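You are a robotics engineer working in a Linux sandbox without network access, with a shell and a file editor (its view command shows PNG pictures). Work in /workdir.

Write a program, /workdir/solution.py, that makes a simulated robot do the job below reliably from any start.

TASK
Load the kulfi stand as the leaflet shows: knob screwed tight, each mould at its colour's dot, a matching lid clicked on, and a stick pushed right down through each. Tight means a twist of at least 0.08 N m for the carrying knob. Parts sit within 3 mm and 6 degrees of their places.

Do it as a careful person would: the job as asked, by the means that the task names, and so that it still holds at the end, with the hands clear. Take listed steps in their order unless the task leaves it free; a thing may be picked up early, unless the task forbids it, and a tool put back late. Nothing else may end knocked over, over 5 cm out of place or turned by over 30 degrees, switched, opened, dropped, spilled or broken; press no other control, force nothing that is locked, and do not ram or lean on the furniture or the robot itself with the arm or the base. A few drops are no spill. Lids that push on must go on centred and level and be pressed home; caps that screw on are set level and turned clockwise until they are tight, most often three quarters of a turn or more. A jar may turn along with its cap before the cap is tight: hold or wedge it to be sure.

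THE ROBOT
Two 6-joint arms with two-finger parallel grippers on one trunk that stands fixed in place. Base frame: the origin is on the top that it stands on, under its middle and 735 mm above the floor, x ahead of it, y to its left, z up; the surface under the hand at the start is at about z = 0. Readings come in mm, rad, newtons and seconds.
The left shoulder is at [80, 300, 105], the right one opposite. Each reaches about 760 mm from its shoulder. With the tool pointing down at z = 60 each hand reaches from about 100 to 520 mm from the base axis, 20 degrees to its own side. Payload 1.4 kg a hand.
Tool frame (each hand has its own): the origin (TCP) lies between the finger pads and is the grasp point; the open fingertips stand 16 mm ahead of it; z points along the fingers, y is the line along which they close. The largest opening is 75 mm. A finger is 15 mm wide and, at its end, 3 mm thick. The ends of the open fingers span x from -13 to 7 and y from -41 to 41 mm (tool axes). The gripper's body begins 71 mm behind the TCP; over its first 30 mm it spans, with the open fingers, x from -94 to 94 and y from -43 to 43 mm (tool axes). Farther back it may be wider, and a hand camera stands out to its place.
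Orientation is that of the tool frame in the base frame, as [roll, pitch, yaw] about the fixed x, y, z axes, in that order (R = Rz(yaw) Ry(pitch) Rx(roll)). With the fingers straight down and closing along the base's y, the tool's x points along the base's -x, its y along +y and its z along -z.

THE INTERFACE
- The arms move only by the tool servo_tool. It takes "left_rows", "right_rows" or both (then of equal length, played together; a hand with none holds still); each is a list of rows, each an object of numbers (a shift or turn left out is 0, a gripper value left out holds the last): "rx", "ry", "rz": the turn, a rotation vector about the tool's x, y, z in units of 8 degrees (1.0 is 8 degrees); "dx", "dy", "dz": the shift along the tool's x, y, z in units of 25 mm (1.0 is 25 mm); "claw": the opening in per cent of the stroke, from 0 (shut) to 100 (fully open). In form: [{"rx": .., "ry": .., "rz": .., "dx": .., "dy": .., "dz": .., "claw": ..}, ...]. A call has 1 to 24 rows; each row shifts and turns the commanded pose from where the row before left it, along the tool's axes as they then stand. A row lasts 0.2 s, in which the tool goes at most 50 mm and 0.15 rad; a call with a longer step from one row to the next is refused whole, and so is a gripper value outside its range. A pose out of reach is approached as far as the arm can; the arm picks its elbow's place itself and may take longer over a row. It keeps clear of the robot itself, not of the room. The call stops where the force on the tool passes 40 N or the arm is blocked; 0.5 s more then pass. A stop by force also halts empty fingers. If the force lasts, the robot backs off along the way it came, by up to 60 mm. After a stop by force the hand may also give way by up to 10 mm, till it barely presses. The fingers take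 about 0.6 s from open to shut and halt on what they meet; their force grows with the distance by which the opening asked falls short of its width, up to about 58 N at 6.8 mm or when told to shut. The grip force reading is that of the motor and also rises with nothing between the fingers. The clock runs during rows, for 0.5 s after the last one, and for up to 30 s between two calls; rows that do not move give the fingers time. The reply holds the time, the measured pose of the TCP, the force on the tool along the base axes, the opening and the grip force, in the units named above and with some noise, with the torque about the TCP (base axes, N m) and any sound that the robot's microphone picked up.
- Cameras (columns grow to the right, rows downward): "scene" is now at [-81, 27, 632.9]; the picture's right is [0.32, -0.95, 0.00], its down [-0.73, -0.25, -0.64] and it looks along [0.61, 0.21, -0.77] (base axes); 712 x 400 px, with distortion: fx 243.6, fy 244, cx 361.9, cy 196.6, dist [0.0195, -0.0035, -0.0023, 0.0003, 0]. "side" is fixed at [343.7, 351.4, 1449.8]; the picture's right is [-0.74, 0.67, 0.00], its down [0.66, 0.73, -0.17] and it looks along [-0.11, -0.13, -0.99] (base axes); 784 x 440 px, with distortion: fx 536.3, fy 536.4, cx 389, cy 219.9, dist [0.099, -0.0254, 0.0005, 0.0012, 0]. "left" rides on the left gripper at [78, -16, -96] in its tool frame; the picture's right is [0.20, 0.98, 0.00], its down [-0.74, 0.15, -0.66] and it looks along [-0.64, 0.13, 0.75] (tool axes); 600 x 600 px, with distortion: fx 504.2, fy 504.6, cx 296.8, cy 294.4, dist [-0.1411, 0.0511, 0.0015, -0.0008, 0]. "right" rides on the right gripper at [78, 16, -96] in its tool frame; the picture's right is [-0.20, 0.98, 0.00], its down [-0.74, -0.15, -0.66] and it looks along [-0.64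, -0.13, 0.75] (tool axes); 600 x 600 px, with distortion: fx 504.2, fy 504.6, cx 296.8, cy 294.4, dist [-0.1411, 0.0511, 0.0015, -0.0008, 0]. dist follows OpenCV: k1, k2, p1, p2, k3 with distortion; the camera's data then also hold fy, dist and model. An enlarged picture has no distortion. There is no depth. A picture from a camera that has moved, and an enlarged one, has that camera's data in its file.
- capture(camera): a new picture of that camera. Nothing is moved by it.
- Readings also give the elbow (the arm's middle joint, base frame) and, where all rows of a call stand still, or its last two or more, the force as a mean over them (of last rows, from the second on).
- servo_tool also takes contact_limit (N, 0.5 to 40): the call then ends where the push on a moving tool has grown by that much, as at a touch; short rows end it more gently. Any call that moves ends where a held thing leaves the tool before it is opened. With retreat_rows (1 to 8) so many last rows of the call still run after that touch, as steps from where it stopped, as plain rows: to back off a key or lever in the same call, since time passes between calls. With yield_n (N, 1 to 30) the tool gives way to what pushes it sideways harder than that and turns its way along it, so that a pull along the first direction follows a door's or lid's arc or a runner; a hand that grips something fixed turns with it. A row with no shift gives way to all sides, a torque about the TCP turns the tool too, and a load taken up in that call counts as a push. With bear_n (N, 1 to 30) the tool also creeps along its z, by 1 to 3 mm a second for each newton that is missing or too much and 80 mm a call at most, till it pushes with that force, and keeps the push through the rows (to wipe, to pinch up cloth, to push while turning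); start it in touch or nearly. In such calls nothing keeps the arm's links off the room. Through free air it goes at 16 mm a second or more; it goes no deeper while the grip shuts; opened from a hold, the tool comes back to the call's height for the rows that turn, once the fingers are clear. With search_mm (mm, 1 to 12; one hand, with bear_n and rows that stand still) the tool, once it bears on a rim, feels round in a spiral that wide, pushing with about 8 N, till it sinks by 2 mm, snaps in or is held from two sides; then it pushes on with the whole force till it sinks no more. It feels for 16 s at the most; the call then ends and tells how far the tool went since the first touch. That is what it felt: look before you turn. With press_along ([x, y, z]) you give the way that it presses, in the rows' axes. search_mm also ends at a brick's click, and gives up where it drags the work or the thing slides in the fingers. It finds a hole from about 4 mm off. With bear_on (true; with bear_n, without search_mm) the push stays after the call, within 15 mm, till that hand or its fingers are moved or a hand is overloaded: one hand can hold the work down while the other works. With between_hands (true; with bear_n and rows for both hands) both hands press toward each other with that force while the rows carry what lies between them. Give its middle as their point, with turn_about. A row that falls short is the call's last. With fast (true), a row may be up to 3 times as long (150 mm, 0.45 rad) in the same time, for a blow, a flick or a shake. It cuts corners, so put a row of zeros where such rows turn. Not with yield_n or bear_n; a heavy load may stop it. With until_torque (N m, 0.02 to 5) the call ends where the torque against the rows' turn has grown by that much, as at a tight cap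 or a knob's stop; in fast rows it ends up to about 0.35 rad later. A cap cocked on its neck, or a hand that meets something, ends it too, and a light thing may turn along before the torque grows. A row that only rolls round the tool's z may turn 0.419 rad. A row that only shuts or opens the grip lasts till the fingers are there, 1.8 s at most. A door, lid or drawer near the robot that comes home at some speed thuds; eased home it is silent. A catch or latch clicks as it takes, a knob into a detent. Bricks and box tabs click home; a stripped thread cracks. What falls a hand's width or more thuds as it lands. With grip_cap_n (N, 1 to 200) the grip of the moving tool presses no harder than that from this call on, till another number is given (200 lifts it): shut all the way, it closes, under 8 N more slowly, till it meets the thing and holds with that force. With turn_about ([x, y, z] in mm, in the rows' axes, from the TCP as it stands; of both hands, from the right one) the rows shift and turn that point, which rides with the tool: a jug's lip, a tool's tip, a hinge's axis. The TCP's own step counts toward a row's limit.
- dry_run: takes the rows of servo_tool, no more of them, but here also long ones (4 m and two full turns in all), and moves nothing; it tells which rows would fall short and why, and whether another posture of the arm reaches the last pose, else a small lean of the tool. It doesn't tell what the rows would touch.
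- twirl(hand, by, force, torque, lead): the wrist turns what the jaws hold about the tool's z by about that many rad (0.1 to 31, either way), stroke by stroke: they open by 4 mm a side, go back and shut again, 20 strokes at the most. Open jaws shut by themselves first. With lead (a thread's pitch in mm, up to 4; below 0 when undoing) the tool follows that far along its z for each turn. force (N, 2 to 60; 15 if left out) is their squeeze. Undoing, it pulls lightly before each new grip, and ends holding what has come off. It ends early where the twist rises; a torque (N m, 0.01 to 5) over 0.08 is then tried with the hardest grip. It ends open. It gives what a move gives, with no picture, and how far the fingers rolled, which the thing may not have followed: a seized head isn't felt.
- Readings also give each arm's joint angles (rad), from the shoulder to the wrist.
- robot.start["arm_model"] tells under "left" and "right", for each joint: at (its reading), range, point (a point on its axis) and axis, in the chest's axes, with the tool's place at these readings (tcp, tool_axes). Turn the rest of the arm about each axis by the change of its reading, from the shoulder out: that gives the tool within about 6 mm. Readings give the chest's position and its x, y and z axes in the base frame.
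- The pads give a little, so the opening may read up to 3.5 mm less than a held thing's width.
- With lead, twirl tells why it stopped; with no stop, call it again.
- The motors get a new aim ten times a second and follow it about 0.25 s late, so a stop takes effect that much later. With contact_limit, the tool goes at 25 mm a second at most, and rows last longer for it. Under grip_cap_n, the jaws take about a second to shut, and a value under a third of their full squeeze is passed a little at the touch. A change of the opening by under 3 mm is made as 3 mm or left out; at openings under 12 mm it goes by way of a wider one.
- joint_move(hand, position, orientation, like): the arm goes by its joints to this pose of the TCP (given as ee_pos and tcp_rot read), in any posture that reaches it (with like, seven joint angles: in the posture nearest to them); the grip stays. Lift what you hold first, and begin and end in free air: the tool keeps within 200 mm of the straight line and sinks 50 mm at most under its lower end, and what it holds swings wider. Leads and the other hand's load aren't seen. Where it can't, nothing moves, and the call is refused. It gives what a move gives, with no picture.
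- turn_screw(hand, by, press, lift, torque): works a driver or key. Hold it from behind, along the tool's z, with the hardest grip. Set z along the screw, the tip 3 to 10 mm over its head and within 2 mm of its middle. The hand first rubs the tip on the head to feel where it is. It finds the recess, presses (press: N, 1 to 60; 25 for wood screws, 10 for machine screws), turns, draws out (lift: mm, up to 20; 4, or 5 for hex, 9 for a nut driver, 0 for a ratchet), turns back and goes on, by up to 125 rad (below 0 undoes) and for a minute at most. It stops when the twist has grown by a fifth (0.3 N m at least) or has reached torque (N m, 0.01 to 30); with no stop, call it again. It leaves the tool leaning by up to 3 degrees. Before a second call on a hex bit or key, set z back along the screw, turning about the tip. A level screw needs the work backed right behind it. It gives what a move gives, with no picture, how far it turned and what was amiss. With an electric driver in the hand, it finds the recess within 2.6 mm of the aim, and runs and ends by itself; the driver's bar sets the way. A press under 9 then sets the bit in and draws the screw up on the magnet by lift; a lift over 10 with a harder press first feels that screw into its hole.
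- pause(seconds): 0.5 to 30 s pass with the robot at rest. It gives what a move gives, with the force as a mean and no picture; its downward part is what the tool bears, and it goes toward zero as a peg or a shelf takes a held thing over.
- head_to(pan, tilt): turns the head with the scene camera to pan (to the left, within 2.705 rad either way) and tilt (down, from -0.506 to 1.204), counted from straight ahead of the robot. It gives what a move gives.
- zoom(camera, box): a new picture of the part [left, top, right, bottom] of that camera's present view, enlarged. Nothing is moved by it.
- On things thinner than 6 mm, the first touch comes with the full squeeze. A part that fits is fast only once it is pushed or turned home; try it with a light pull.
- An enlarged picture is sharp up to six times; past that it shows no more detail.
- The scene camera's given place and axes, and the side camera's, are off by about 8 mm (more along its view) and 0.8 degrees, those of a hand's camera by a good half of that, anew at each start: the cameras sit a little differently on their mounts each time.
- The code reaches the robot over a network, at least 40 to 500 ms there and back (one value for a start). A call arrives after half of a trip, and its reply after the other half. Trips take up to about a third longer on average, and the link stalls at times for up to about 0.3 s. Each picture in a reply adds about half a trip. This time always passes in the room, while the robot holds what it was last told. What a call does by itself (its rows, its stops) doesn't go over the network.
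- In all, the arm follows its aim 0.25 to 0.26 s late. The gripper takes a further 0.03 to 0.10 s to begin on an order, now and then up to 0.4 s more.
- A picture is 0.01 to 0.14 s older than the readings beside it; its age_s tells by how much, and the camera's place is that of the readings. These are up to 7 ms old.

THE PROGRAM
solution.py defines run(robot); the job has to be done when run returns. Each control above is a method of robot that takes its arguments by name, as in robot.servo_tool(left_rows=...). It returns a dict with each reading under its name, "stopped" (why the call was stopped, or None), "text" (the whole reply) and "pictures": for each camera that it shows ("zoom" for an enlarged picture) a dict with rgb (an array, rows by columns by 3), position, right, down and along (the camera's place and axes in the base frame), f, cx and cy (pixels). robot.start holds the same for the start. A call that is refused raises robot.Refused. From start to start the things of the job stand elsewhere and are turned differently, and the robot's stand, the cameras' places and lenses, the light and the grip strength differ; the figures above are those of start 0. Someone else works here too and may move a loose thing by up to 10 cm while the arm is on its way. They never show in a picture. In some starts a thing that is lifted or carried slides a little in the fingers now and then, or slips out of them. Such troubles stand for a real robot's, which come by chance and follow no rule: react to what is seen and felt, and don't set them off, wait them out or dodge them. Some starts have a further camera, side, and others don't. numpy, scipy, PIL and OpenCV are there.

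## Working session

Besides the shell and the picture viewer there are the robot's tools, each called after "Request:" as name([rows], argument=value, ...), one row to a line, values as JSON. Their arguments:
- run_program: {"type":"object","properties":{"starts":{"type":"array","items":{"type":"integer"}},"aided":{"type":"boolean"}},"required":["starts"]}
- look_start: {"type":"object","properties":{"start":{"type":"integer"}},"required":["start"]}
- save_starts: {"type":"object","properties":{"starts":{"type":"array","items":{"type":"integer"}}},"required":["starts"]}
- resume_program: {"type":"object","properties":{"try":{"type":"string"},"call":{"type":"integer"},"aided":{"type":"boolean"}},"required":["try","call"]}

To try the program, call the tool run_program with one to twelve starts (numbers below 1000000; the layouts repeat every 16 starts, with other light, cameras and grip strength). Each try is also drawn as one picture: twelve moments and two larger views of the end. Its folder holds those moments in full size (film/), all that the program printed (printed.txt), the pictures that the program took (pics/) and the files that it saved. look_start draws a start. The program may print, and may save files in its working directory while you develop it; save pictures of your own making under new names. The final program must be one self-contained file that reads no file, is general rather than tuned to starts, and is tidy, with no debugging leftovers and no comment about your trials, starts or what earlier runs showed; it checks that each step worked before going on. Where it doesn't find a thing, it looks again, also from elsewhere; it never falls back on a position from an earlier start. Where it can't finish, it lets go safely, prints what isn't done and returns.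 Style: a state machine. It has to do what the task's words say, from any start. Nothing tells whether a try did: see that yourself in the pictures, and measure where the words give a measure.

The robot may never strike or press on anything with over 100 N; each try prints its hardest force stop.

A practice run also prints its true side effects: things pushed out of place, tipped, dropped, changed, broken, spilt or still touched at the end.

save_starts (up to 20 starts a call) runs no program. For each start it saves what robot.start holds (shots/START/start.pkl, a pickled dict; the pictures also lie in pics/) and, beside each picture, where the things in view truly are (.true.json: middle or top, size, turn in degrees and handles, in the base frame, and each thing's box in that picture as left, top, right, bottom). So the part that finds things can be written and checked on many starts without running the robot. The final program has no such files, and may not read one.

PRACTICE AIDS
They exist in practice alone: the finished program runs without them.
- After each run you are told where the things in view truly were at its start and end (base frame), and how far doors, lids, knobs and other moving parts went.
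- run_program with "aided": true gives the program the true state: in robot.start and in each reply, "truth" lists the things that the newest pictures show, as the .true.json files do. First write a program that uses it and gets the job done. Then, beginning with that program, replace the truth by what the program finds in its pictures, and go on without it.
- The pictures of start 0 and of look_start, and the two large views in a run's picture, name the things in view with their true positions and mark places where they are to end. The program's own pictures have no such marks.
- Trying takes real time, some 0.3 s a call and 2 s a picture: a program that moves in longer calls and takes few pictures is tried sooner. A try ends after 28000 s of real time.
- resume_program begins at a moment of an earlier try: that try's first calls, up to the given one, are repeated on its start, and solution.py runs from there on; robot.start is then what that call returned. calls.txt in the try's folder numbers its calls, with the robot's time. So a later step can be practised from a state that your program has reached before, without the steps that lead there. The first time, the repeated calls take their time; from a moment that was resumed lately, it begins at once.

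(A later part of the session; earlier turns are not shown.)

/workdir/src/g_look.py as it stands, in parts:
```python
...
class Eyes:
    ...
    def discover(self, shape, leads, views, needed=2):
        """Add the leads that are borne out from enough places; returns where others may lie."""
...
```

```bash
cd /workdir && n=$(grep -n "TROUBLE" runs/028_start56/log.txt | head -1 | cut -d: -f1) && sed -n "$((n-14)),\$p" runs/028_start56/log.txt | grep -vE "see (orange|green|pink) mould|see stick|register|audit|settle| part " | cut -c1-190 | head -150
```

```text
526|839    servo r 1  [221.9, -170.8, 95.0] F [-0.7, 0.1, -0.9] T [-0.05, 0.07, 0.04] o 53.6 0.1  
527|842    servo r 10 {'contact_limit': 22} [222.8, -170.2, 132.9] F [0.0, -0.8, -0.4] T [0.05, -0.01, 0.06] o 53.6 0.1  
527|842 STATE verify rss 331 peak 350 cpu 87
528|842 seated pink mould True (1.355723028930265, -0.32972847542235684, 0.016826418590722026)
528|842 STATE choose rss 331 peak 350 cpu 88
528|842 STATE fetch rss 331 peak 350 cpu 88
529|844    servo r 6  [270.9, -292.8, 191.2] F [-1.0, 1.1, -2.9] T [-0.04, -0.13, -0.06] o 53.6 0.2  
530|846    servo r 6  [231.4, -412.0, 203.8] F [1.3, -0.1, 2.3] T [0.02, 0.06, -0.11] o 53.6 0.1  
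530|846 plan_grip pink lid cost 759.34 (7, 12.5, -54, 14)
531|850    servo l 11  [164.9, 330.4, 70.2] F [-0.7, 1.6, 1.6] T [0.0, 0.0, 0.02] o 62.9 0.0  
531|850      truth mould lid (131.0, 358.0, 9.0) 0 
532|850 see pink lid False sup 0.12 [153.46 355.64  -2.48] lean 21.43 d [-15.83  14.72 -13.32]
532|850 TROUBLE the pink lid is not seen where it was
532|850 STATE recover rss 331 peak 350 cpu 89
533|852    servo l 9 {'contact_limit': 22} [164.5, 330.3, 107.2] F [-4.0, -0.3, -2.8] T [-0.02, -0.12, 0.01] o 62.9 0.1  
534|855    servo l 11  [222.6, 416.8, 203.7] F [-0.9, -3.5, -4.6] T [0.08, 0.03, 0.0] o 62.9 0.1  
535|855 see stand sup 0.52 [ 281.79 -139.61   66.25] lean 0.34
535|855 STATE check rss 331 peak 350 cpu 89
536|858    servo r 11  [227.9, -138.8, 214.0] F [0.2, -3.1, -3.5] T [0.06, 0.02, 0.08] o 74.7 0.1  
538|861    servo r 7  [238.5, -166.9, 212.2] F [1.2, 2.6, 2.6] T [-0.11, -0.03, -0.1] o 74.7 0.1  
540|863    servo r 7  [261.4, -186.6, 213.4] F [-3.3, 0.6, -3.7] T [-0.05, -0.02, -0.11] o 74.7 0.1  
541|863 see pink lid False sup 0.18 [ 344.24 -109.13   96.85] lean 0.35 d [0.72 0.14 0.39]
541|863 see pink lid False sup 0.18 [ 337.9  -110.38   96.17] lean 0.81 d [-5.56 -1.17 -0.29]
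541|863 see pink lid False sup 0.2 [ 342.77 -109.78   99.64] lean 0.23 d [-0.78 -0.55 -0.81]
541|863 see pink lid False sup 0.19 [ 338.03 -110.49  100.14] lean 0.22 d [-5.52 -1.25 -0.32]
541|863 see pink lid False sup 0.18 [ 337.39 -110.17  104.29] lean 0.26 d [-6.21 -0.94 -0.17]
541|863 see pink lid False sup 0.08 [ 341.96 -107.42  104.83] lean 0.26 d [-1.58  1.86  0.37]
541|863 see pink lid False sup 0.2 [ 345.7  -109.51  109.94] lean 0.37 d [ 2.17 -0.29  1.48]
541|863 see pink lid False sup 0.13 [ 342.97 -109.72  107.76] lean 0.03 d [-0.6  -0.46 -0.7 ]
541|863 see pink lid False sup 0.1 [ 343.93 -107.94  109.38] lean 0.03 d [0.36 1.31 0.92]
541|863 see pink lid False sup 0.21 [ 343.36 -109.99  112.4 ] lean 0.16 d [-0.24 -0.75 -0.06]
541|863 see pink lid False sup 0.12 [ 343.19 -109.9   111.89] lean 0.05 d [-0.38 -0.65 -0.57]
541|863 see pink lid False sup 0.1 [ 342.88 -110.11  111.66] lean 0.21 d [-0.71 -0.88 -0.8 ]
541|863 see pink lid False sup 0.16 [ 343.2  -110.37  115.9 ] lean 0.03 d [-0.37 -1.12 -0.56]
541|863 see pink lid False sup 0.11 [ 342.77 -109.21  115.77] lean 0.03 d [-0.8   0.05 -0.69]
541|863 see pink lid False sup 0.02 [ 343.42 -110.25  115.74] lean 0.18 d [-0.16 -1.02 -0.72]
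541|863 see pink lid False sup 0.14 [ 343.44 -110.28  120.1 ] lean 0.1 d [-0.12 -1.02 -0.36]
541|863 see pink lid False sup 0.08 [ 343.86 -108.65  120.95] lean 0.08 d [0.29 0.62 0.49]
541|863 see pink lid False sup 0.03 [ 343.6  -108.8   120.78] lean 0.05 d [0.03 0.46 0.32]
541|863 see pink lid False sup 0.17 [ 343.83 -110.15  124.59] lean 0.15 d [ 0.24 -0.91  0.14]
541|863 see pink lid False sup 0.12 [ 344.53 -109.25  125.26] lean 0.08 d [0.97 0.01 0.8 ]
541|863 see pink lid False sup 0.03 [ 343.53 -109.93  123.99] lean 0.12 d [-0.06 -0.69 -0.47]
541|863 see green lid False sup 0.19 [290.91 -77.56  96.62] lean 0.15 d [ 4.15 -2.25  0.09]
541|863 see green lid False sup 0.19 [285.38 -72.98  96.65] lean 0.26 d [-1.36  2.33  0.12]
541|863 see green lid False sup 0.29 [289.56 -78.37  97.3 ] lean 0.28 d [ 2.82 -3.06  0.77]
541|863 see green lid False sup 0.14 [286.98 -76.2  100.47] lean 0.19 d [ 0.21 -0.94 -0.07]
541|863 see green lid False sup 0.16 [287.46 -81.49 100.61] lean 0.25 d [ 0.73 -6.2   0.08]
541|863 see green lid False sup 0.2 [288.92 -77.83  99.05] lean 0.38 d [ 2.1  -2.57 -1.49]
541|863 see green lid False sup 0.15 [285.   -77.33 103.4 ] lean 0.39 d [-1.82 -2.06 -1.14]
541|863 see green lid False sup 0.04 [286.58 -73.28 105.35] lean 0.22 d [-0.16  2.03  0.82]
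541|863 see green lid False sup 0.12 [288.41 -75.08 105.06] lean 0.05 d [1.63 0.21 0.52]
541|863 see green lid False sup 0.15 [289.88 -75.59 110.  ] lean 0.67 d [ 3.06 -0.21  1.46]
541|863 see green lid False sup 0.08 [285.18 -73.96 108.36] lean 0.15 d [-1.6   1.31 -0.18]
541|863 see green lid False sup 0.12 [288.03 -74.44 109.38] lean 0.07 d [1.26 0.84 0.85]
541|863 see green lid False sup 0.11 [287.44 -76.04 112.65] lean 0.28 d [ 0.67 -0.71  0.12]
541|863 see green lid False sup 0.05 [286.7  -75.39 112.57] lean 0.03 d [-0.07 -0.11  0.04]
541|863 see green lid False sup 0.1 [287.23 -76.72 111.54] lean 0.26 d [ 0.46 -1.47 -0.99]
541|863 see green lid False sup 0.12 [285.27 -76.67 115.55] lean 0.08 d [-1.51 -1.39 -0.98]
541|863 see green lid False sup 0.06 [285.57 -77.19 115.02] lean 0.25 d [-1.22 -1.94 -1.51]
541|863 see green lid False sup 0.02 [286.68 -76.55 115.52] lean 0.2 d [-0.1  -1.29 -1.02]
541|863 see green lid False sup 0.05 [285.18 -75.97 119.48] lean 0.33 d [-1.63 -0.64 -1.05]
541|863 see green lid False sup 0.03 [286.55 -75.03 120.56] lean 0.02 d [-0.22  0.27  0.03]
541|863 see green lid False sup 0.1 [287.42 -73.94 122.28] lean 0.5 d [0.62 1.28 1.75]
541|863 see green lid False sup 0.07 [286.5  -75.25 124.38] lean 0.04 d [-0.27  0.04 -0.15]
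541|863 see green lid False sup 0.02 [286.89 -75.13 124.67] lean 0.03 d [0.12 0.16 0.14]
541|863 see green lid False sup 0.11 [286.65 -76.2  123.88] lean 0.24 d [-0.13 -0.95 -0.65]
541|863 see orange lid False sup 0.21 [ 223.42 -110.44   95.9 ] lean 0.28 d [-4.12 -5.47 -0.71]
541|863 see orange lid False sup 0.13 [ 231.47 -108.45   97.08] lean 0.19 d [ 3.95 -3.42  0.47]
541|863 see orange lid False sup 0.19 [ 226.41 -104.59  100.62] lean 0.42 d [-1.16  0.37  0.02]
541|863 see orange lid False sup 0.18 [ 231.43 -109.54  100.13] lean 0.15 d [ 3.9  -4.5  -0.48]
541|863 see orange lid False sup 0.2 [ 222.77 -106.52  103.74] lean 0.07 d [-4.78 -1.5  -0.87]
541|863 see orange lid False sup 0.05 [ 227.67 -103.18  105.8 ] lean 0.46 d [0.13 1.91 1.2 ]
541|863 see orange lid False sup 0.15 [ 224.78 -110.57  109.04] lean 0.15 d [-2.75 -5.56  0.44]
541|863 see orange lid False sup 0.05 [ 227.45 -105.74  108.32] lean 0.39 d [-0.04 -0.7  -0.29]
541|863 see orange lid False sup 0.09 [ 227.48 -103.26  109.67] lean 0.09 d [-0.08  1.75  1.06]
541|863 see orange lid False sup 0.1 [ 226.12 -103.3   111.73] lean 0.18 d [-1.42  1.69 -0.88]
541|863 see orange lid False sup 0.11 [ 229.38 -104.69  113.35] lean 0.13 d [1.85 0.34 0.75]
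541|863 see orange lid False sup 0.06 [ 227.72 -105.62  112.11] lean 0.12 d [ 0.17 -0.62 -0.49]
541|863 see orange lid False sup 0.08 [ 229.9  -104.08  117.47] lean 0.38 d [2.41 0.96 0.86]
541|863 see orange lid False sup 0.13 [ 228.01 -106.29  116.47] lean 0.21 d [ 0.43 -1.29 -0.14]
541|863 see orange lid False sup 0.05 [ 227.69 -106.31  115.71] lean 0.18 d [ 0.15 -1.32 -0.9 ]
541|863 see orange lid False sup 0.13 [ 228.14 -104.38  120.75] lean 0.48 d [0.63 0.58 0.14]
541|863 see orange lid False sup 0.1 [ 226.52 -107.61  119.11] lean 0.16 d [-1.04 -2.61 -1.5 ]
541|863 see orange lid False sup 0.01 [ 227.54 -104.58  120.87] lean 0.02 d [-0.    0.44  0.26]
541|863 see orange lid False sup 0.13 [ 226.7  -103.43  124.49] lean 0.64 d [-0.77  1.53 -0.12]
541|863 see orange lid False sup 0.06 [ 227.22 -106.51  123.64] lean 0.09 d [-0.33 -1.5  -0.97]
541|863 see orange lid False sup 0.02 [ 227.54 -103.69  125.49] lean 0.12 d [-0.01  1.35  0.89]
541|863 see pink lid False sup 0.38 [ 221.49 -170.18   96.75] lean 0.53 d [-4.94  0.96  0.29]
541|863 see pink lid False sup 0.25 [ 218.78 -171.72   99.66] lean 0.45 d [-7.67 -0.59 -0.81]
541|863 see pink lid False sup 0.13 [ 225.59 -169.97  101.  ] lean 0.01 d [-0.91  1.2   0.53]
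541|863 see pink lid False sup 0.12 [ 226.71 -171.55  104.86] lean 0.11 d [ 0.22 -0.38  0.39]
541|863 see pink lid False sup 0.1 [ 226.33 -171.38  104.26] lean 0.04 d [-0.18 -0.2  -0.21]
541|863 see pink lid False sup 0.11 [ 226.01 -172.36  108.39] lean 0.07 d [-0.49 -1.2  -0.08]
541|863 see pink lid False sup 0.09 [ 226.17 -173.04  107.7 ] lean 0.25 d [-0.33 -1.91 -0.76]
541|863 see pink lid False sup 0.09 [ 225.25 -172.09  111.92] lean 0.55 d [-1.17 -0.91 -0.55]
541|863 see pink lid False sup 0.15 [ 228.74 -172.86  112.72] lean 0.03 d [ 2.24 -1.68  0.25]
541|863 see pink lid False sup 0.11 [ 228.57 -169.14  113.64] lean 0.16 d [2.06 2.06 1.17]
541|863 see pink lid False sup 0.08 [ 228.37 -171.55  117.25] lean 0.46 d [ 1.93 -0.39  0.78]
541|863 see pink lid False sup 0.1 [ 226.81 -173.96  116.19] lean 0.21 d [ 0.28 -2.8  -0.28]
541|863 see pink lid False sup 0.12 [ 228.3  -171.15  116.95] lean 0.12 d [1.79 0.01 0.48]
541|863 see pink lid False sup 0.14 [ 227.93 -172.25  120.46] lean 0.36 d [ 1.49 -1.07 -0.01]
541|863 see pink lid False sup 0.08 [ 229.01 -171.3   121.2 ] lean 0.3 d [ 2.54 -0.1   0.73]
541|863 see pink lid False sup 0.12 [ 228.11 -171.57  120.56] lean 0.18 d [ 1.59 -0.42  0.09]
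541|863 see pink lid False sup 0.08 [ 226.89 -171.37  124.27] lean 0.84 d [ 0.26 -0.2  -0.2 ]
541|863 see pink lid False sup 0.1 [ 227.05 -171.26  125.16] lean 0.25 d [ 0.59 -0.09  0.69]
541|863 see pink lid False sup 0.06 [ 228.46 -171.34  124.54] lean 0.27 d [ 1.97 -0.21  0.07]
541|863 see green lid False sup 0.2 [ 284.82 -204.74   97.53] lean 0.07 d [2.71 1.31 1.11]
541|863 see green lid False sup 0.31 [ 275.37 -207.67   96.2 ] lean 0.11 d [-6.75 -1.64 -0.22]
541|863 see green lid False sup 0.19 [ 283.32 -204.09  100.6 ] lean 0.26 d [1.16 1.97 0.18]
541|863 see green lid False sup 0.15 [ 282.29 -206.02  100.65] lean 0.24 d [ 0.17 -0.01  0.23]
541|863 see green lid False sup 0.12 [ 284.43 -206.72  100.84] lean 0.1 d [ 2.33 -0.67  0.42]
541|863 see green lid False sup 0.18 [ 280.07 -202.22  103.96] lean 0.38 d [-2.09  3.78 -0.46]
541|863 see green lid False sup 0.11 [ 281.25 -206.38  104.19] lean 0.29 d [-0.92 -0.36 -0.23]
541|863 see green lid False sup 0.11 [ 283.57 -206.36  104.45] lean 0.16 d [ 1.47 -0.31  0.04]
541|863 see green lid False sup 0.19 [ 285.32 -204.73  109.73] lean 0.3 d [3.2  1.26 1.32]
541|863 see green lid False sup 0.11 [ 280.67 -206.58  107.71] lean 0.09 d [-1.45 -0.54 -0.71]
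541|863 see green lid False sup 0.09 [ 282.56 -207.45  108.02] lean 0.3 d [ 0.41 -1.44 -0.4 ]
541|863 see green lid False sup 0.17 [ 283.48 -204.01  112.08] lean 0.63 d [ 1.29  1.96 -0.34]
541|863 see green lid False sup 0.09 [ 283.5  -205.56  113.31] lean 0.18 d [1.4  0.47 0.9 ]
541|863 see green lid False sup 0.08 [ 282.61 -206.19  112.48] lean 0.08 d [ 0.49 -0.14  0.06]
541|863 see green lid False sup 0.15 [ 280.14 -202.8   116.24] lean 0.11 d [-2.    3.25 -0.18]
541|863 see green lid False sup 0.09 [ 282.17 -206.33  116.72] lean 0.03 d [ 0.04 -0.28  0.3 ]
541|863 see green lid False sup 0.09 [ 282.07 -206.03  116.35] lean 1.21 d [-0.17 -0.14 -0.07]
541|863 see green lid False sup 0.12 [ 277.08 -203.27  120.06] lean 0.71 d [-5.14  2.71 -0.36]
541|863 see green lid False sup 0.11 [ 280.08 -206.76  119.36] lean 0.13 d [-2.06 -0.71 -1.06]
541|863 see green lid False sup 0.1 [ 281.18 -204.06  120.73] lean 0.58 d [-0.89  2.06  0.32]
541|863 see green lid False sup 0.08 [ 276.31 -203.23  123.58] lean 0.38 d [-5.86  2.78 -0.84]
541|863 see green lid False sup 0.1 [ 281.12 -202.58  124.55] lean 0.11 d [-1.01  3.48  0.14]
541|863 see green lid False sup 0.09 [ 280.08 -205.    123.99] lean 0.19 d [-2.02  1.07 -0.43]
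541|863 see orange lid False sup 0.28 [ 341.76 -172.01   96.93] lean 0.16 d [1.35 2.17 0.4 ]
541|863 see orange lid False sup 0.2 [ 340.1  -171.4    96.52] lean 0.18 d [-0.3   2.78 -0.01]
541|863 see orange lid False sup 0.17 [ 342.31 -174.73   96.93] lean 0.42 d [ 1.9  -0.47  0.41]
541|863 see orange lid False sup 0.23 [ 339.73 -173.07   99.62] lean 0.17 d [-0.68  1.1  -0.9 ]
541|863 see orange lid False sup 0.16 [ 336.42 -171.87  100.52] lean 0.42 d [-4.    2.26 -0.  ]
541|863 see orange lid False sup 0.14 [ 341.09 -176.17  100.11] lean 0.36 d [ 0.62 -1.99 -0.42]
541|863 see orange lid False sup 0.19 [ 340.99 -171.97  104.53] lean 0.17 d [0.6  2.21 0.  ]
541|863 see orange lid False sup 0.08 [ 341.14 -171.59  105.3 ] lean 0.32 d [0.77 2.6  0.78]
541|863 see orange lid False sup 0.15 [ 338.39 -179.37  104.09] lean 0.25 d [-2.06 -5.19 -0.44]
541|863 see orange lid False sup 0.2 [ 336.03 -170.25  108.27] lean 0.26 d [-4.38  3.9  -0.26]
541|863 see orange lid False sup 0.09 [ 341.12 -171.88  109.12] lean 0.1 d [0.72 2.31 0.6 ]
541|863 see orange lid False sup 0.14 [ 342.62 -174.12  109.51] lean 0.13 d [2.2  0.09 0.98]
541|863 see orange lid False sup 0.17 [ 340.26 -173.34  112.39] lean 0.3 d [-0.2   0.84 -0.13]
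541|863 see orange lid False sup 0.1 [ 340.15 -175.06  112.47] lean 0.14 d [-0.28 -0.88 -0.06]
541|863 see orange lid False sup 0.14 [ 341.2  -175.78  111.94] lean 0.4 d [ 0.72 -1.58 -0.58]
541|863 see orange lid False sup 0.13 [ 338.67 -172.87  115.  ] lean 0.18 d [-1.77  1.32 -1.52]
541|863 see orange lid False sup 0.09 [ 338.62 -174.79  115.2 ] lean 0.26 d [-1.83 -0.62 -1.32]
541|863 see orange lid False sup 0.06 [ 341.19 -174.96  116.43] lean 0.03 d [ 0.78 -0.77 -0.09]
541|863 see orange lid False sup 0.12 [ 339.7  -176.2   120.47] lean 0.12 d [-0.72 -2.02 -0.05]
541|863 see orange lid False sup 0.06 [ 340.78 -174.92  120.91] lean 0.23 d [ 0.4  -0.74  0.39]
541|863 see orange lid False sup 0.05 [ 339.68 -175.28  119.66] lean 0.13 d [-0.72 -1.1  -0.87]
```

```bash
cd /workdir && cat > dev/lg.sh <<'E'
#!/bin/bash
# lg.sh RUN FROM TO [keep-pattern] : compact log
awk -F'|' -v a=$2 -v b=$3 '$1>=a && $1<=b' /workdir/runs/$1*/log.txt | grep -E "${4:-TROUBLE|STATE|plan_|servo|dry|discover.* [2-9] sup|hold|take off|centre|seated}" | sed -E 's/ rss .*//; s/T \[[^]]*\] //; s/\{.contact_limit.: ([0-9.]*)\}/c\1/; s/  +/ /g' | cut -c1-${5:-130}
E
chmod +x dev/lg.sh; dev/lg.sh 028_start56 542 942 "TROUBLE|plan_grip|servo l|discover.* [2-9] sup|take off|STATE (fetch|search)" | awk '{print}' | head -120
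```

```text
547|880 servo l 10 [166.2, 338.6, 137.5] F [1.5, 2.7, 3.2] o 75.1 0.0 
549|882 servo l 4 [159.1, 332.6, 160.7] F [-0.4, -3.2, -5.9] o 75.1 0.0 
550|883 servo l 6 [160.3, 330.9, 166.5] F [-0.9, 3.2, 0.8] o 75.1 0.2 
551|885 servo l 4 [152.3, 328.7, 137.5] F [0.2, -2.2, 0.4] o 75.1 0.0 
553|887 servo l 6 [156.0, 323.4, 134.3] F [0.8, -1.8, -5.0] o 75.1 0.1 
555|894 servo l 11 [181.7, 348.8, 163.1] F [-2.6, -0.2, -6.0] o 75.1 0.0 
556|896 servo l 6 [154.5, 346.9, 102.0] F [-1.4, -3.1, -2.0] o 75.1 0.0 
558|897 servo l 3 [154.9, 360.9, 134.1] F [0.7, -1.1, -2.2] o 75.1 0.0 
559|900 servo l 12 [193.0, 385.3, 156.2] F [0.0, 1.8, -0.7] o 75.1 0.0 
560|902 servo l 6 [134.7, 362.7, 103.8] F [2.4, -1.0, 1.1] o 75.1 0.0 
562|904 servo l 5 [130.4, 362.6, 100.4] F [-0.5, -1.2, -1.6] o 75.1 0.0 
563|904 see discover pink lid 2 sup 0.85 [133.4 357.44 4.1 ] lean 1.5
563|904 STATE fetch
563|904 plan_grip pink lid cost 684.59 (7.5, 12.5, 0, 14)
564|907 servo l 6 [169.0, 352.5, 114.7] F [-0.1, 2.0, -1.1] o 62.2 0.0 
565|910 servo l 9 [206.4, 415.4, 111.7] F [-2.4, -2.2, -2.2] o 62.2 0.1 
566|911 servo l 6 [149.1, 364.9, 68.2] F [0.0, 2.7, 2.7] o 62.2 0.1 left hand out of reach, approached as far as the arm can: row 
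566|911 TROUBLE the left arm comes too near the robot itself
567|916 servo l 21 c22 [149.3, 365.9, 157.5] F [-0.8, 0.2, -1.1] o 62.2 0.1 left hand out of reach, approached as far as the arm c
568|918 servo l 8 [221.1, 414.8, 202.5] F [-1.9, -1.3, -3.5] o 62.2 0.1 
575|926 STATE fetch
576|932 plan_grip pink lid cost 41.75 (7.5, 12.5, 12, 14)
577|935 servo l 7 [283.4, 326.7, 72.0] F [0.6, 1.9, 1.5] o 62.2 0.2 
580|936 servo l 3 [283.0, 323.8, 58.2] F [-0.7, 0.2, 0.9] o 62.2 0.1 
581|938 servo l 7 c22 [281.9, 324.0, 30.3] F [0.5, 0.6, 0.6] o 62.2 0.1 
582|938 take off [-1.24 -0.39 0.67]
583|939 servo l 1 [281.7, 323.7, 28.0] F [-2.7, 0.4, -0.4] o 62.2 0.0 
584|940 servo l 1 [283.0, 324.5, 28.9] F [-1.8, -0.8, -0.6] o 62.2 0.0 
585|942 servo l 1 {'grip_cap_n': 40} [283.7, 324.7, 29.4] F [0.9, -0.8, -0.2] o 47.7 36.0 
586|944 servo l 9 c22 [284.1, 324.3, 64.0] F [-2.8, 0.0, -4.2] o 47.7 36.3 
588|946 servo l 8 [265.4, 186.1, 73.2] F [4.2, -4.6, 3.7] o 47.7 36.1 
589|949 servo l 9 [157.9, 80.3, 38.3] F [-2.4, 3.4, -2.6] o 47.7 36.5 
591|950 servo l 3 [159.2, 79.6, 23.3] F [-2.1, 2.5, 1.2] o 47.7 36.1 
592|952 servo l 3 c22 [159.8, 80.6, 19.6] F [-1.3, -0.2, 2.8] o 47.7 36.2 
593|953 servo l 1 [159.7, 80.7, 19.1] F [-1.1, 0.1, 2.0] o 60.7 0.1 
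594|955 servo l 9 c22 [160.9, 80.8, 54.1] F [-0.7, -0.5, -1.5] o 60.7 0.0 
596|959 servo l 17 [226.6, 417.9, 201.8] F [-0.7, -2.2, -4.2] o 60.7 0.0 
596|959 plan_grip pink lid cost 42.61 (7.5, 12.5, 12, 14)
603|969 take off [ 2.06 -0.79 0.48]
627|994 STATE fetch
629|999 plan_grip green lid cost 48.5 (7.5, 12.5, 12, 14)
630|1002 servo l 10 [289.8, 219.8, 70.8] F [4.8, -1.8, 2.3] o 63.6 0.0 
633|1004 servo l 3 [291.5, 212.3, 58.1] F [-3.4, 3.1, -0.5] o 63.6 0.1 
634|1006 servo l 7 c22 [292.5, 212.1, 31.5] F [0.5, -0.7, 2.9] o 63.6 0.2 
635|1006 take off [0.74 1.28 1.46]
636|1007 servo l 1 [291.6, 213.3, 28.7] F [3.2, -1.4, 0.2] o 63.6 0.0 
637|1009 servo l 1 {'grip_cap_n': 40} [291.7, 213.3, 28.4] F [0.3, -0.8, 0.4] o 46.6 33.5 
638|1011 servo l 9 c22 [293.2, 213.1, 61.8] F [-1.1, 1.0, -3.7] o 46.6 33.6 
640|1014 servo l 10 [159.9, 82.4, 40.8] F [2.7, -0.4, 1.6] o 46.6 33.9 
642|1016 servo l 4 [159.8, 80.5, 23.0] F [1.0, -0.1, 2.9] o 46.6 33.9 
643|1017 servo l 3 c22 [159.6, 80.4, 18.9] F [1.8, -2.1, 4.7] o 46.6 34.1 
644|1018 servo l 1 [159.5, 80.7, 18.4] F [0.5, 1.4, 2.7] o 59.9 0.0 
645|1020 servo l 9 c22 [159.6, 81.2, 51.7] F [0.1, -0.6, -0.8] o 59.9 0.0 
647|1024 servo l 16 [225.1, 417.5, 203.8] F [4.9, -0.5, 3.0] o 59.9 0.1 
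647|1024 plan_grip green lid cost 45.06 (7.5, 12.5, 12, 14)
654|1034 take off [ 0.39 0.58 -0.44]
689|1067 STATE fetch
691|1072 plan_grip orange lid cost 283.08 (7, 7, -48, 14)
692|1076 servo l 9 [163.7, 260.5, 70.2] F [1.5, 3.2, 2.9] o 62.9 0.1 
695|1077 servo l 3 [166.5, 259.4, 54.4] F [0.6, -0.4, 2.1] o 62.9 0.1 
696|1079 servo l 7 c22 [165.3, 260.4, 30.4] F [-0.1, 0.6, 2.7] o 62.9 0.6 
697|1079 take off [-2.46 -0.79 2.05]
698|1080 servo l 1 [165.6, 260.7, 30.1] F [-0.6, 0.9, 8.0] o 62.9 0.1 
699|1081 servo l 1 [165.6, 260.5, 30.3] F [0.6, 2.0, 6.6] o 62.5 0.0 
700|1082 servo l 1 [166.1, 260.4, 30.1] F [4.5, 2.9, 7.5] o 62.5 0.0 
701|1082 servo l 1 [166.5, 260.2, 29.8] F [7.4, 3.6, 8.9] o 62.5 0.0 
702|1083 servo l 1 [166.3, 260.0, 29.9] F [3.8, 3.4, 11.3] o 62.5 0.1 
703|1084 servo l 1 [166.4, 259.7, 29.6] F [4.7, 3.2, 10.3] o 62.5 0.0 
704|1086 servo l 1 {'grip_cap_n': 40} [164.3, 259.2, 28.8] F [4.2, 0.8, 9.4] o 48.1 35.7 
705|1088 servo l 8 c22 [157.8, 258.4, 43.1] F [0.0, 0.0, -2.1] o 48.1 36.1 
707|1090 servo l 6 [179.1, 175.8, 67.6] F [-6.1, 1.0, -1.3] o 48.1 35.6 
708|1092 servo l 6 [154.8, 78.5, 50.9] F [-0.9, 1.9, -0.3] o 48.1 36.3 
710|1093 servo l 3 [159.1, 73.3, 37.3] F [-0.1, 0.5, 0.0] o 48.1 35.3 
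711|1094 servo l 1 [157.3, 76.7, 34.9] F [1.6, -1.1, 0.8] o 48.1 35.9 
712|1095 servo l 3 c22 [157.6, 77.2, 31.7] F [-0.1, 0.2, 1.7] o 48.1 35.1 
713|1096 servo l 1 [157.5, 78.2, 30.1] F [-1.5, 0.0, 0.0] o 61.0 0.0 
714|1098 servo l 9 c22 [156.9, 78.3, 65.0] F [0.4, -0.8, -1.4] o 61.0 0.0 
716|1102 servo l 15 [224.5, 418.2, 202.5] F [1.0, -2.1, -2.4] o 61.0 0.1 
716|1102 plan_grip orange lid cost 50.16 (7.5, 12.5, 12, 14)
723|1112 take off [ 0.9 -2.19 0.66]
750|1140 STATE fetch
751|1143 plan_grip orange lid cost 60.06 (7.5, 12.5, 18, 14)
752|1146 servo l 8 [357.1, 328.2, 72.0] F [-0.6, 2.0, 2.0] o 61.0 0.0 
755|1147 servo l 3 [361.1, 324.7, 57.1] F [0.6, 0.7, 0.7] o 61.0 0.2 
756|1149 servo l 7 c22 [360.2, 324.7, 29.5] F [-0.3, -0.4, 1.7] o 61.0 0.0 
757|1149 take off [-0.84 0.22 1.07]
758|1150 servo l 1 [360.3, 324.6, 29.4] F [-0.8, 0.8, 1.3] o 61.0 0.1 
759|1152 servo l 1 {'grip_cap_n': 40} [360.0, 325.5, 29.5] F [-0.7, 0.2, 2.7] o 47.7 33.9 
760|1154 servo l 8 c22 [362.9, 325.1, 57.6] F [-0.6, 0.5, -1.7] o 47.7 34.4 
762|1157 servo l 10 [296.4, 163.3, 74.6] F [2.2, 0.1, 0.8] o 47.7 33.4 
763|1159 servo l 9 [157.3, 81.7, 37.7] F [2.2, -5.0, 1.5] o 47.7 33.9 
765|1161 servo l 3 [158.0, 82.9, 24.7] F [-0.3, -0.2, 0.8] o 47.7 34.3 
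766|1162 servo l 3 c22 [159.1, 81.3, 20.3] F [0.0, -0.1, 2.4] o 47.7 33.9 
767|1163 servo l 1 [159.0, 81.7, 18.4] F [0.2, -0.9, 2.4] o 60.7 0.2 
768|1165 servo l 9 c22 [159.6, 82.7, 54.7] F [0.1, 0.0, -1.6] o 60.7 0.0 
770|1169 servo l 16 [225.9, 416.2, 202.7] F [1.2, -1.2, -2.0] o 60.7 0.1 
770|1169 plan_grip orange lid cost 43.88 (7.5, 12.5, 12, 14)
777|1179 take off [ 0.81 -1.54 1.05]
797|1202 STATE fetch
799|1207 plan_grip green lid cost 64.61 (7.5, 12.5, 18, 14)
800|1209 servo l 10 [360.3, 247.6, 70.8] F [-0.1, 2.3, 3.1] o 63.6 0.1 
803|1211 servo l 3 [361.5, 241.5, 56.4] F [-1.1, 2.1, 0.9] o 63.6 0.0 
804|1213 servo l 7 c22 [361.0, 241.4, 29.0] F [2.7, -0.3, 3.0] o 63.6 0.1 
805|1213 take off [-1.33 0.78 0.72]
806|1214 servo l 1 [360.8, 241.5, 28.4] F [-4.5, 1.2, 0.7] o 63.6 0.1 
807|1215 servo l 1 [361.5, 242.6, 28.8] F [-2.6, -1.1, 0.5] o 63.6 0.1 
808|1217 servo l 1 {'grip_cap_n': 40} [362.7, 242.5, 27.4] F [0.4, 0.1, 0.4] o 47.7 33.3 
809|1219 servo l 9 c22 [363.3, 241.9, 61.0] F [-3.7, 2.0, -3.4] o 47.7 33.1 
811|1223 servo l 14 [158.9, 82.8, 37.9] F [-0.6, 0.9, 0.0] o 47.7 33.3 
813|1224 servo l 4 [159.3, 81.6, 21.4] F [0.7, 0.2, 1.8] o 47.7 33.1 
814|1226 servo l 3 c22 [158.9, 81.5, 18.0] F [0.3, -0.4, 4.7] o 47.7 33.0 
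815|1226 servo l 1 [159.9, 82.1, 18.3] F [-1.1, 2.1, 1.7] o 60.7 0.2 
816|1229 servo l 9 c22 [158.7, 83.2, 51.3] F [2.2, -0.4, -4.1] o 60.7 0.1 
818|1233 servo l 16 [226.0, 417.2, 201.3] F [3.3, 1.3, 3.7] o 60.7 0.1 
818|1233 plan_grip green lid cost 42.56 (7.5, 12.5, 12, 14)
825|1242 take off [ 2.58 -1.09 1.38]
852|1273 STATE fetch
853|1277 plan_grip pink lid cost 634.67 (7, 12.5, -35, 8)
854|1280 servo l 7 [204.5, 368.6, 138.4] F [1.9, 1.1, 2.6] o 56.6 0.0 
855|1282 servo l 9 [137.6, 352.1, 66.3] F [-1.6, 0.1, 1.7] o 56.6 0.0 left hand out of reach, approached as far as the arm can: ro
```

```bash
cd /workdir && dev/lg.sh 028_start56 852 915 "TROUBLE|plan_grip|servo l|take off|dry" 330 | sed -E 's/left hand out of reach, approached as far as the arm can/OOR/' | head -50; cat src/b_kin.py; grep -n "dry_run" runs/028_start56/calls.txt | tail -3
```

```text
853|1277 plan_grip pink lid cost 634.67 (7, 12.5, -35, 8)
854|1280 servo l 7 [204.5, 368.6, 138.4] F [1.9, 1.1, 2.6] o 56.6 0.0 
855|1282 servo l 9 [137.6, 352.1, 66.3] F [-1.6, 0.1, 1.7] o 56.6 0.0 OOR: row 8 (row 8: the arm would meet the robot's body; short by 3.0 mm and 0.035 rad)
855|1282 TROUBLE the left arm comes too near the robot itself
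856|1283 servo l 9 c22 [137.5, 351.9, 66.3] F [0.3, 0.1, 0.2] o 56.6 0.2 OOR: row 2 (row 2: the arm would meet the robot's body; short by 5.0 mm and 0.0 rad)
856|1283 TROUBLE the left arm comes too near the robot itself
857|1286 servo l 9 c22 [138.2, 352.8, 99.2] F [0.6, -1.3, -3.3] o 56.6 0.0 
858|1289 servo l 14 [222.4, 416.3, 201.6] F [0.4, -1.6, -2.6] o 56.6 0.1 
866|1303 plan_grip pink lid cost 645.1 (7, 12.5, -35, 8)
867|1307 servo l 14 [151.0, 376.5, 88.4] F [2.3, 0.5, 0.7] o 56.6 0.1 
868|1308 servo l 3 [144.1, 367.7, 78.5] F [0.7, 1.0, 1.0] o 56.6 0.1 OOR: row 2 (row 2: the arm would meet the robot's body; short by 14.0 mm and 0.087 rad)
868|1308 TROUBLE the left arm comes too near the robot itself
869|1311 servo l 9 c22 [144.2, 367.7, 115.0] F [-1.6, 1.4, -1.3] o 56.6 0.1 
870|1314 servo l 14 [224.0, 417.5, 202.6] F [-0.5, -0.2, -2.0] o 56.6 0.0 
878|1328 plan_grip pink lid cost 602.79 (7, 12.5, -25, 8)
879|1332 servo l 13 [143.2, 351.8, 66.8] F [0.2, -0.5, 0.8] o 56.6 0.1 OOR: row 13 (row 13: the arm would meet the robot's body; short by 7.0 mm and 0.052 rad)
879|1332 TROUBLE the left arm comes too near the robot itself
880|1335 servo l 11 c22 [144.1, 353.0, 114.2] F [0.7, -0.4, -0.9] o 56.6 0.0 
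881|1338 servo l 13 [223.1, 416.8, 202.0] F [-2.2, -2.2, -4.9] o 56.6 0.2 
889|1352 plan_grip pink lid cost 636.45 (7, 12.5, -35, 8)
890|1358 servo l 13 [220.0, 295.2, 74.4] F [-2.7, 3.3, -0.8] o 56.6 0.1 
891|1360 servo l 5 [146.9, 349.0, 61.7] F [-1.5, -0.8, -1.2] o 56.6 0.1 OOR: row 5 (row 5: the arm would meet the robot's body; short by 13.0 mm and 0.052 rad)
891|1360 TROUBLE the left arm comes too near the robot itself
892|1362 servo l 11 c22 [147.4, 349.3, 108.0] F [0.8, -0.5, -0.7] o 56.6 0.1 
893|1366 servo l 15 [221.6, 416.9, 204.1] F [0.9, -2.9, -2.1] o 56.6 0.1 
901|1379 plan_grip pink lid cost 946.06 (7, 7, -25, 8)
902|1384 servo l 12 [178.6, 369.6, 84.7] F [-0.2, 2.6, 0.4] o 56.6 0.1 
903|1385 servo l 5 [148.7, 359.8, 63.6] F [-1.9, 2.2, -0.6] o 56.6 0.0 OOR: row 4 (row 4: the arm would meet the robot's body; short by 11.0 mm and 0.07 rad)
903|1385 TROUBLE the left arm comes too near the robot itself
904|1388 servo l 14 c22 [148.9, 360.7, 124.7] F [0.5, -0.8, -1.6] o 56.6 0.0 
905|1392 servo l 13 [222.1, 415.4, 204.8] F [-2.5, -3.2, -5.7] o 56.6 0.2 
913|1406 plan_grip pink lid cost 914.5 (7, 12.5, -42, 8)
914|1410 servo l 13 [192.4, 351.7, 82.0] F [-1.3, 1.1, 1.8] o 56.6 0.1 
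915|1412 servo l 4 [135.0, 354.0, 62.3] F [0.5, -1.6, 1.3] o 56.6 0.0 
# ---------------------------------------------------------------- kinematics

class Chain:
    """The six joints of an arm as turns about z, y, y, y, x and z from a square posture."""

    JOINTS = [0, 1, 3, 4, 5, 6]
    SQUARE = np.array([0, 0, 1, 1, 1, 0]) * np.pi / 2
    AXES = np.eye(3)[[2, 1, 1, 1, 0, 2]]
    TOOL = np.diag([-1.0, 1.0, -1.0])

    def __init__(self, model, chest):
        points = np.array(model["point"])[self.JOINTS] + chest
        axes = unit(np.array(model["axis"])[self.JOINTS])
        tcp = np.array(model["tcp"]) + chest
        for i, change in enumerate(self.SQUARE - np.array(model["at"])[self.JOINTS]):
            rotation = turn(axes[i] * change)
            tcp = rotation @ (tcp - points[i]) + points[i]
            points[i + 1:] = (points[i + 1:] - points[i]) @ rotation.T + points[i]
            axes[i + 1:] = axes[i + 1:] @ rotation.T
        self.signs = np.sign((axes * self.AXES).sum(1))
        limits = self.angles(np.array(model["range"]).T)
        self.low, self.high = limits.min(0), limits.max(0)
        self.base = points[0] * [1, 1, 0]
        wrist = np.array([points[5, 0], self.base[1], points[4, 2]])
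        self.hand = self.TOOL @ (tcp - wrist)
        # The joints in the arm's plane, as complex numbers: outward + 1j * upward.
        plane = [complex(p[0] - self.base[0], p[2]) for p in (*points[1:4], wrist)]
        self.shoulder, self.links = plane[0], np.diff(plane)

    def angles(self, readings):
        return (np.asarray(readings)[..., self.JOINTS] - self.SQUARE) * self.signs

    def forward(self, q):
        """The TCP and tool axes for one posture or an array of postures."""
        q = np.asarray(q)
        frame = np.eye(3)
        for axis, angle in zip((0, 1, 4, 5), (q[..., 0], q[..., 1:4].sum(-1), q[..., 4], q[..., 5])):
            frame = frame @ turn(angle[..., None] * self.AXES[axis])
        frame = frame @ self.TOOL
        return self.joints(q)[..., 3, :] + frame @ self.hand, frame

    def joints(self, q):
        """Shoulder, elbow, the wrist's two joints, and the far end of the wrist's motor."""
        links = np.r_[self.links, 55.0] * np.exp(-1j * np.cumsum(q[..., 1:4], -1)[..., [0, 1, 2, 2]])
        plane = self.shoulder + np.cumsum(np.concatenate([0 * links[..., :1], links], -1), -1)
        return self.base + heading(q[..., :1]) * plane.real[..., None] + UP * plane.imag[..., None]

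    def inverse(self, tcp, frame):
        """The elbow-up posture for each pose; NaN where the arm is too short."""
        wrist = tcp - frame @ self.hand - self.base
        yaw = np.arctan2(wrist[..., 1], wrist[..., 0])
        m = turn(-yaw[..., None] * UP) @ frame @ self.TOOL
        pitch = np.arctan2(m[..., 0, 2], m[..., 2, 2])
        reach = (np.hypot(wrist[..., 0], wrist[..., 1]) + 1j * wrist[..., 2]
                 - self.links[2] * np.exp(-1j * pitch) - self.shoulder)
        upper, fore = np.abs(self.links[:2])
        with np.errstate(invalid="ignore"):
            bend = np.arccos((np.abs(reach) ** 2 - upper ** 2 - fore ** 2) / (2 * upper * fore))
        elbow = bend + np.angle(self.links[1] / self.links[0])
        shoulder = np.angle((self.links[0] + self.links[1] * np.exp(-1j * elbow)) * reach.conj())
        return np.stack([yaw, shoulder, elbow, pitch - shoulder - elbow,
                         np.arcsin(np.clip(-m[..., 1, 2], -1, 1)),
                         np.arctan2(m[..., 1, 0], m[..., 1, 1])], -1)

    def slack(self, q):
        """How far each posture is from the nearest joint limit; negative beyond it."""
        return np.nan_to_num(np.minimum(q - self.low, self.high - q), nan=-9).min(-1)


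802:802 1209.8 s dry_run
822:822 1239.3 s dry_run
917:917 1411.8 s dry_run
```

```bash
cd /workdir && python3 -c "
from PIL import Image
import glob
f=sorted(glob.glob('runs/028_start56/film/*')); print(f)
"; cat src/d_room.py
```

```text
['runs/028_start56/film/00_0s.png', 'runs/028_start56/film/01_38s.png', 'runs/028_start56/film/02_100s.png', 'runs/028_start56/film/03_155s.png', 'runs/028_start56/film/04_231s.png', 'runs/028_start56/film/05_335s.png', 'runs/028_start56/film/06_520s.png', 'runs/028_start56/film/07_713s.png', 'runs/028_start56/film/08_882s.png', 'runs/028_start56/film/09_1036s.png', 'runs/028_start56/film/10_1277s.png', 'runs/028_start56/film/11_1441s.png']
# ---------------------------------------------------------------- the room

@dataclass(eq=False)
class Part:
    shape: Turned
    colour: str
    pose: Pose
    ring: int = None        # the ring that it stands in or over
    done: bool = False      # fitted and checked
    lost: bool = False      # not where it was last seen
    home: bool = False      # felt or heard to go home
    setbacks: int = 0       # how often a step with it has failed

    def lose(self):
        self.ring, self.done, self.lost, self.home = None, False, True, False

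    def __str__(self):
        return f"{self.colour} {self.shape.name}" if self.colour in FLAVOURS else self.shape.name


@dataclass(eq=False)
class Box:
    low: np.ndarray
    high: np.ndarray


class Room:
    """What is known of the table: the stand, the parts, and what else the hands must keep off."""

    CELL = 2.0
    CORNER = np.array([0.0, -560.0])

    def __init__(self):
        self.stand = None
        self.parts = []
        self.holders = []       # the mould rack and the stick block
        self.leaflet = np.inf, 0.0      # x of its foot, y of its near end
        self.basket = np.inf    # y of its near rim
        self.bare = np.zeros((280, 610), bool)

    def all(self, shape):
        return [part for part in self.parts if part.shape is shape]

    def in_ring(self, shape, ring):
        return next((part for part in self.all(shape) if part.ring == ring), None)

    def seat(self, shape, ring):
        """Where a part of this shape belongs."""
        if shape is KNOB:
            return Pose(self.stand.at(KNOB_SEAT - DECK), self.stand.frame)
        if shape is MOULD:
            return Pose(self.stand.world(STAND.rings[ring] + UP * (MOULD_SEAT - DECK)), self.stand.frame)
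        if shape is LID:
            top, depth = self.in_ring(MOULD, ring).pose.at(MOULD.height), MOULD.height - LID_SEAT
        else:
            top, depth = self.in_ring(LID, ring).pose.at(LID.height), LID_SEAT + LID.height - STICK_SEAT
        return Pose(top - self.stand.axis * depth, self.stand.frame)

    def offset(self, part):
        """How far the top of a fitted part is aside of its place and above it, and how far it leans."""
        seat = self.seat(part.shape, part.ring)
        x, y, z = seat.local(part.pose.at(part.shape.height))
        return np.hypot(x, y), z - part.shape.height, lean(part.pose.axis @ seat.frame)

    def sits(self, part, leeway=0.0):
        """Whether a fitted part is down in its place, as far as a picture can tell; its seat centres it."""
        aside, above, leaning = self.offset(part)
        return aside < 4.5 + leeway and -4 - leeway < above < 2.6 + leeway and leaning < (5 + leeway) * DEG

    def shift_stand(self, common, own=()):
        """Move the stand and what is fitted in it by a common rigid motion, or each by its own."""
        def moved(thing, pose):
            move = own[thing] if thing in own else common
            return carried(pose, move.origin, move.frame)

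        self.stand = moved(STAND, self.stand)
        for part in self.parts:
            if part.done:
                part.pose = moved(part, part.pose)

    def cells(self):
        x, y = np.indices(self.bare.shape) * self.CELL + self.CORNER[:, None, None]
        return np.dstack([x, y, 0 * x])

    def note_table(self, view):
        """Mark where the view shows the bare table top."""
        blue = view.paint("table", self.cells()) > 0.6
        self.bare |= cv2.erode(blue.astype(np.uint8), np.ones((3, 3), np.uint8)) > 0

    def elbow_room(self, points):
        """How far the bare table top reaches round each point; parts that rest on it don't count."""
        bare, cells = self.bare.copy(), self.cells()
        for part in self.parts:
            if part.pose.world(part.shape.hull)[:, 2].min() < BOARD / 2 and not part.lost:
                bare |= np.linalg.norm(cells - part.pose.world(part.shape.middle), axis=-1) < 34
        reach = cv2.distanceTransform(bare.astype(np.uint8), cv2.DIST_L2, 5) * self.CELL
        return sample(reach, (points[..., 1::-1] - self.CORNER[::-1]) / self.CELL)

    def note_fixtures(self):
        """Place the holders round their parts, the leaflet behind them and the basket beside them."""
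        self.holders = []
        for shape, rim in ((MOULD, [33, 33, 0]), (STICK, [23, 24, 0])):
            feet = [p.pose.origin * [1, 1, 0] for p in self.all(shape) if lean(p.pose.axis) < 10 * DEG]
            feet = [foot for foot in feet if gap(foot, np.median(feet, 0)) < 130]
            if feet:
                self.holders.append(Box(np.min(feet, 0) - rim, np.max(feet, 0) + rim + UP * HOLDER))
                if shape is MOULD and len(feet) > 3:
                    self.basket = np.max(feet, 0)[1] + 70
        places = np.array([p.pose.origin for p in self.all(MOULD) + self.all(LID)] + [np.zeros(3)])
        self.leaflet = max(places[:, 0].max() + 35, self.stand.origin[0] + 123), self.stand.origin[1] + 285

    def distance(self, points, ignore=(), beyond=40.0):
        """How far the points are from the nearest thing on the table; at most beyond."""
        flat = points.reshape(-1, 3)
        nearest = np.full(len(flat), beyond)
        low = np.flatnonzero(flat[:, 2] < KNOB_SEAT + 45 + beyond)
        x, y, z = flat[low].T
        things = [(part.shape, part.pose) for part in self.parts if part not in ignore and not part.lost]
        for shape, pose in things + [(STAND, self.stand)] * (self.stand is not None and STAND not in ignore):
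            ends, reach = np.array([pose.origin, pose.at(shape.height)]), shape.radius + beyond
            (x0, y0, _), (x1, y1, z1) = ends.min(0) - reach, ends.max(0) + reach
            near = low[(x > x0) & (x < x1) & (y > y0) & (y < y1) & (z < z1)]
            nearest[near] = np.minimum(nearest[near], shape.distance(*pose.local(flat[near]).T))
        for box in self.holders:
            if box not in ignore:
                nearest[low] = np.minimum(nearest[low], np.maximum(box.low - flat[low], flat[low] - box.high).max(1))
        return nearest.reshape(points.shape[:-1])

    def fence(self, points):
        """How far the points are from the leaflet, the basket, the trunk and the table's far side."""
        x, y, z = np.moveaxis(points, -1, 0)
        foot, end = self.leaflet
        leaflet = np.maximum(np.maximum((foot + 0.27 * z - x) * 0.96, end - y), z - 300)
        return np.min([leaflet, np.maximum(self.basket - y, z - 100), np.hypot(x, y) - 55, foot + 170 - x], 0)

    def cover(self, *ignore, below=-np.inf):
        """A test for points that are too low, or that things other than the ignored ones hide."""
        def hidden(points, eye):
            rays = points[:, None] + unit(eye - points)[:, None] * np.arange(1.0, 170, 4.5)[:, None]
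            return (self.distance(rays, ignore, 0.0) < -0.7).any(1) | (points[:, 2] < below)
        return hidden
```

```bash
cd /workdir && dev/lg.sh 028_start56 915 942 "TROUBLE|plan_grip|servo l|take off|dry|STATE" 260 | sed -E 's/left hand out of reach, approached as far as the arm can/OOR/' | head -24; python3 -c "
from PIL import Image
im=Image.open('runs/028_start56/film/11_1441s.png'); print(im.size); im.save('/tmp/a.png')
"
```

```text
915|1412 servo l 4 [135.0, 354.0, 62.3] F [0.5, -1.6, 1.3] o 56.6 0.0 
917|1412 dry_r l 3 None F None T None o None None every row is in reach
918|1413 servo l 3 [136.0, 353.6, 50.0] F [-1.3, -1.7, 1.2] o 56.6 0.0 
919|1415 servo l 7 c22 [134.7, 354.2, 43.5] F [1.9, -1.4, -0.8] o 56.6 0.0 stopped in row 7 (left hand): the force on the tool changed by as much stopped in row 7 (left hand): the force on the tool changed by as much as was asked; the commanded pose now lies o
920|1417 servo l 6 c22 [132.3, 353.6, 48.2] F [0.4, -0.4, 0.8] o 56.6 0.1 stopped in row 6 (left hand): the force on the tool changed by as much stopped in row 6 (left hand): the force on the tool changed by as much as was asked; the commanded pose now lies on
921|1419 servo l 7 c22 [131.8, 353.8, 50.1] F [-0.1, -1.2, 1.1] o 56.6 0.1 stopped in row 7 (left hand): the force on the tool changed by as much stopped in row 7 (left hand): the force on the tool changed by as much as was asked; the commanded pose now lies o
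922|1422 servo l 7 c22 [131.6, 354.0, 50.3] F [0.8, -1.4, 1.2] o 56.6 0.1 stopped in row 7 (left hand): the force on the tool changed by as much stopped in row 7 (left hand): the force on the tool changed by as much as was asked; the commanded pose now lies on
923|1422 take off [-24.09 2.79 16.85]
923|1422 TROUBLE the hand was stopped short of the pink lid
923|1422 STATE recover
924|1424 servo l 11 c22 [133.5, 353.8, 71.7] F [0.9, 0.6, -1.2] o 56.6 0.1 OOR: row 8 (row 8: the arm would meet the robot's body; short by 5.0 mm and 0.0 rad)
924|1424 TROUBLE the left arm comes too near the robot itself
924|1424 STATE recover
925|1425 servo l 7 c22 [133.6, 353.7, 71.7] F [-0.4, 0.3, -1.0] o 56.6 0.0 OOR: row 2 (row 2: the arm would meet the robot's body; short by 4.0 mm and 0.0 rad)
925|1425 TROUBLE the left arm comes too near the robot itself
925|1425 STATE recover
926|1426 servo l 7 c22 [133.6, 353.7, 71.7] F [-0.3, -0.2, -1.5] o 56.6 0.1 OOR: row 2 (row 2: the arm would meet the robot's body; short by 5.0 mm and 0.0 rad)
926|1426 TROUBLE the left arm comes too near the robot itself
926|1426 STATE recover
927|1427 servo l 7 c22 [133.6, 353.7, 71.8] F [0.2, -1.2, -1.1] o 56.6 0.1 OOR: row 2 (row 2: the arm would meet the robot's body; short by 5.0 mm and 0.0 rad)
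927|1427 TROUBLE the left arm comes too near the robot itself
927|1427 STATE recover
928|1428 servo l 7 c22 [133.6, 353.7, 71.8] F [0.4, -0.7, -1.5] o 56.6 0.1 OOR: row 2 (row 2: the arm would meet the robot's body; short by 5.0 mm and 0.0 rad)
928|1428 TROUBLE the left arm comes too near the robot itself
(640, 400)
```

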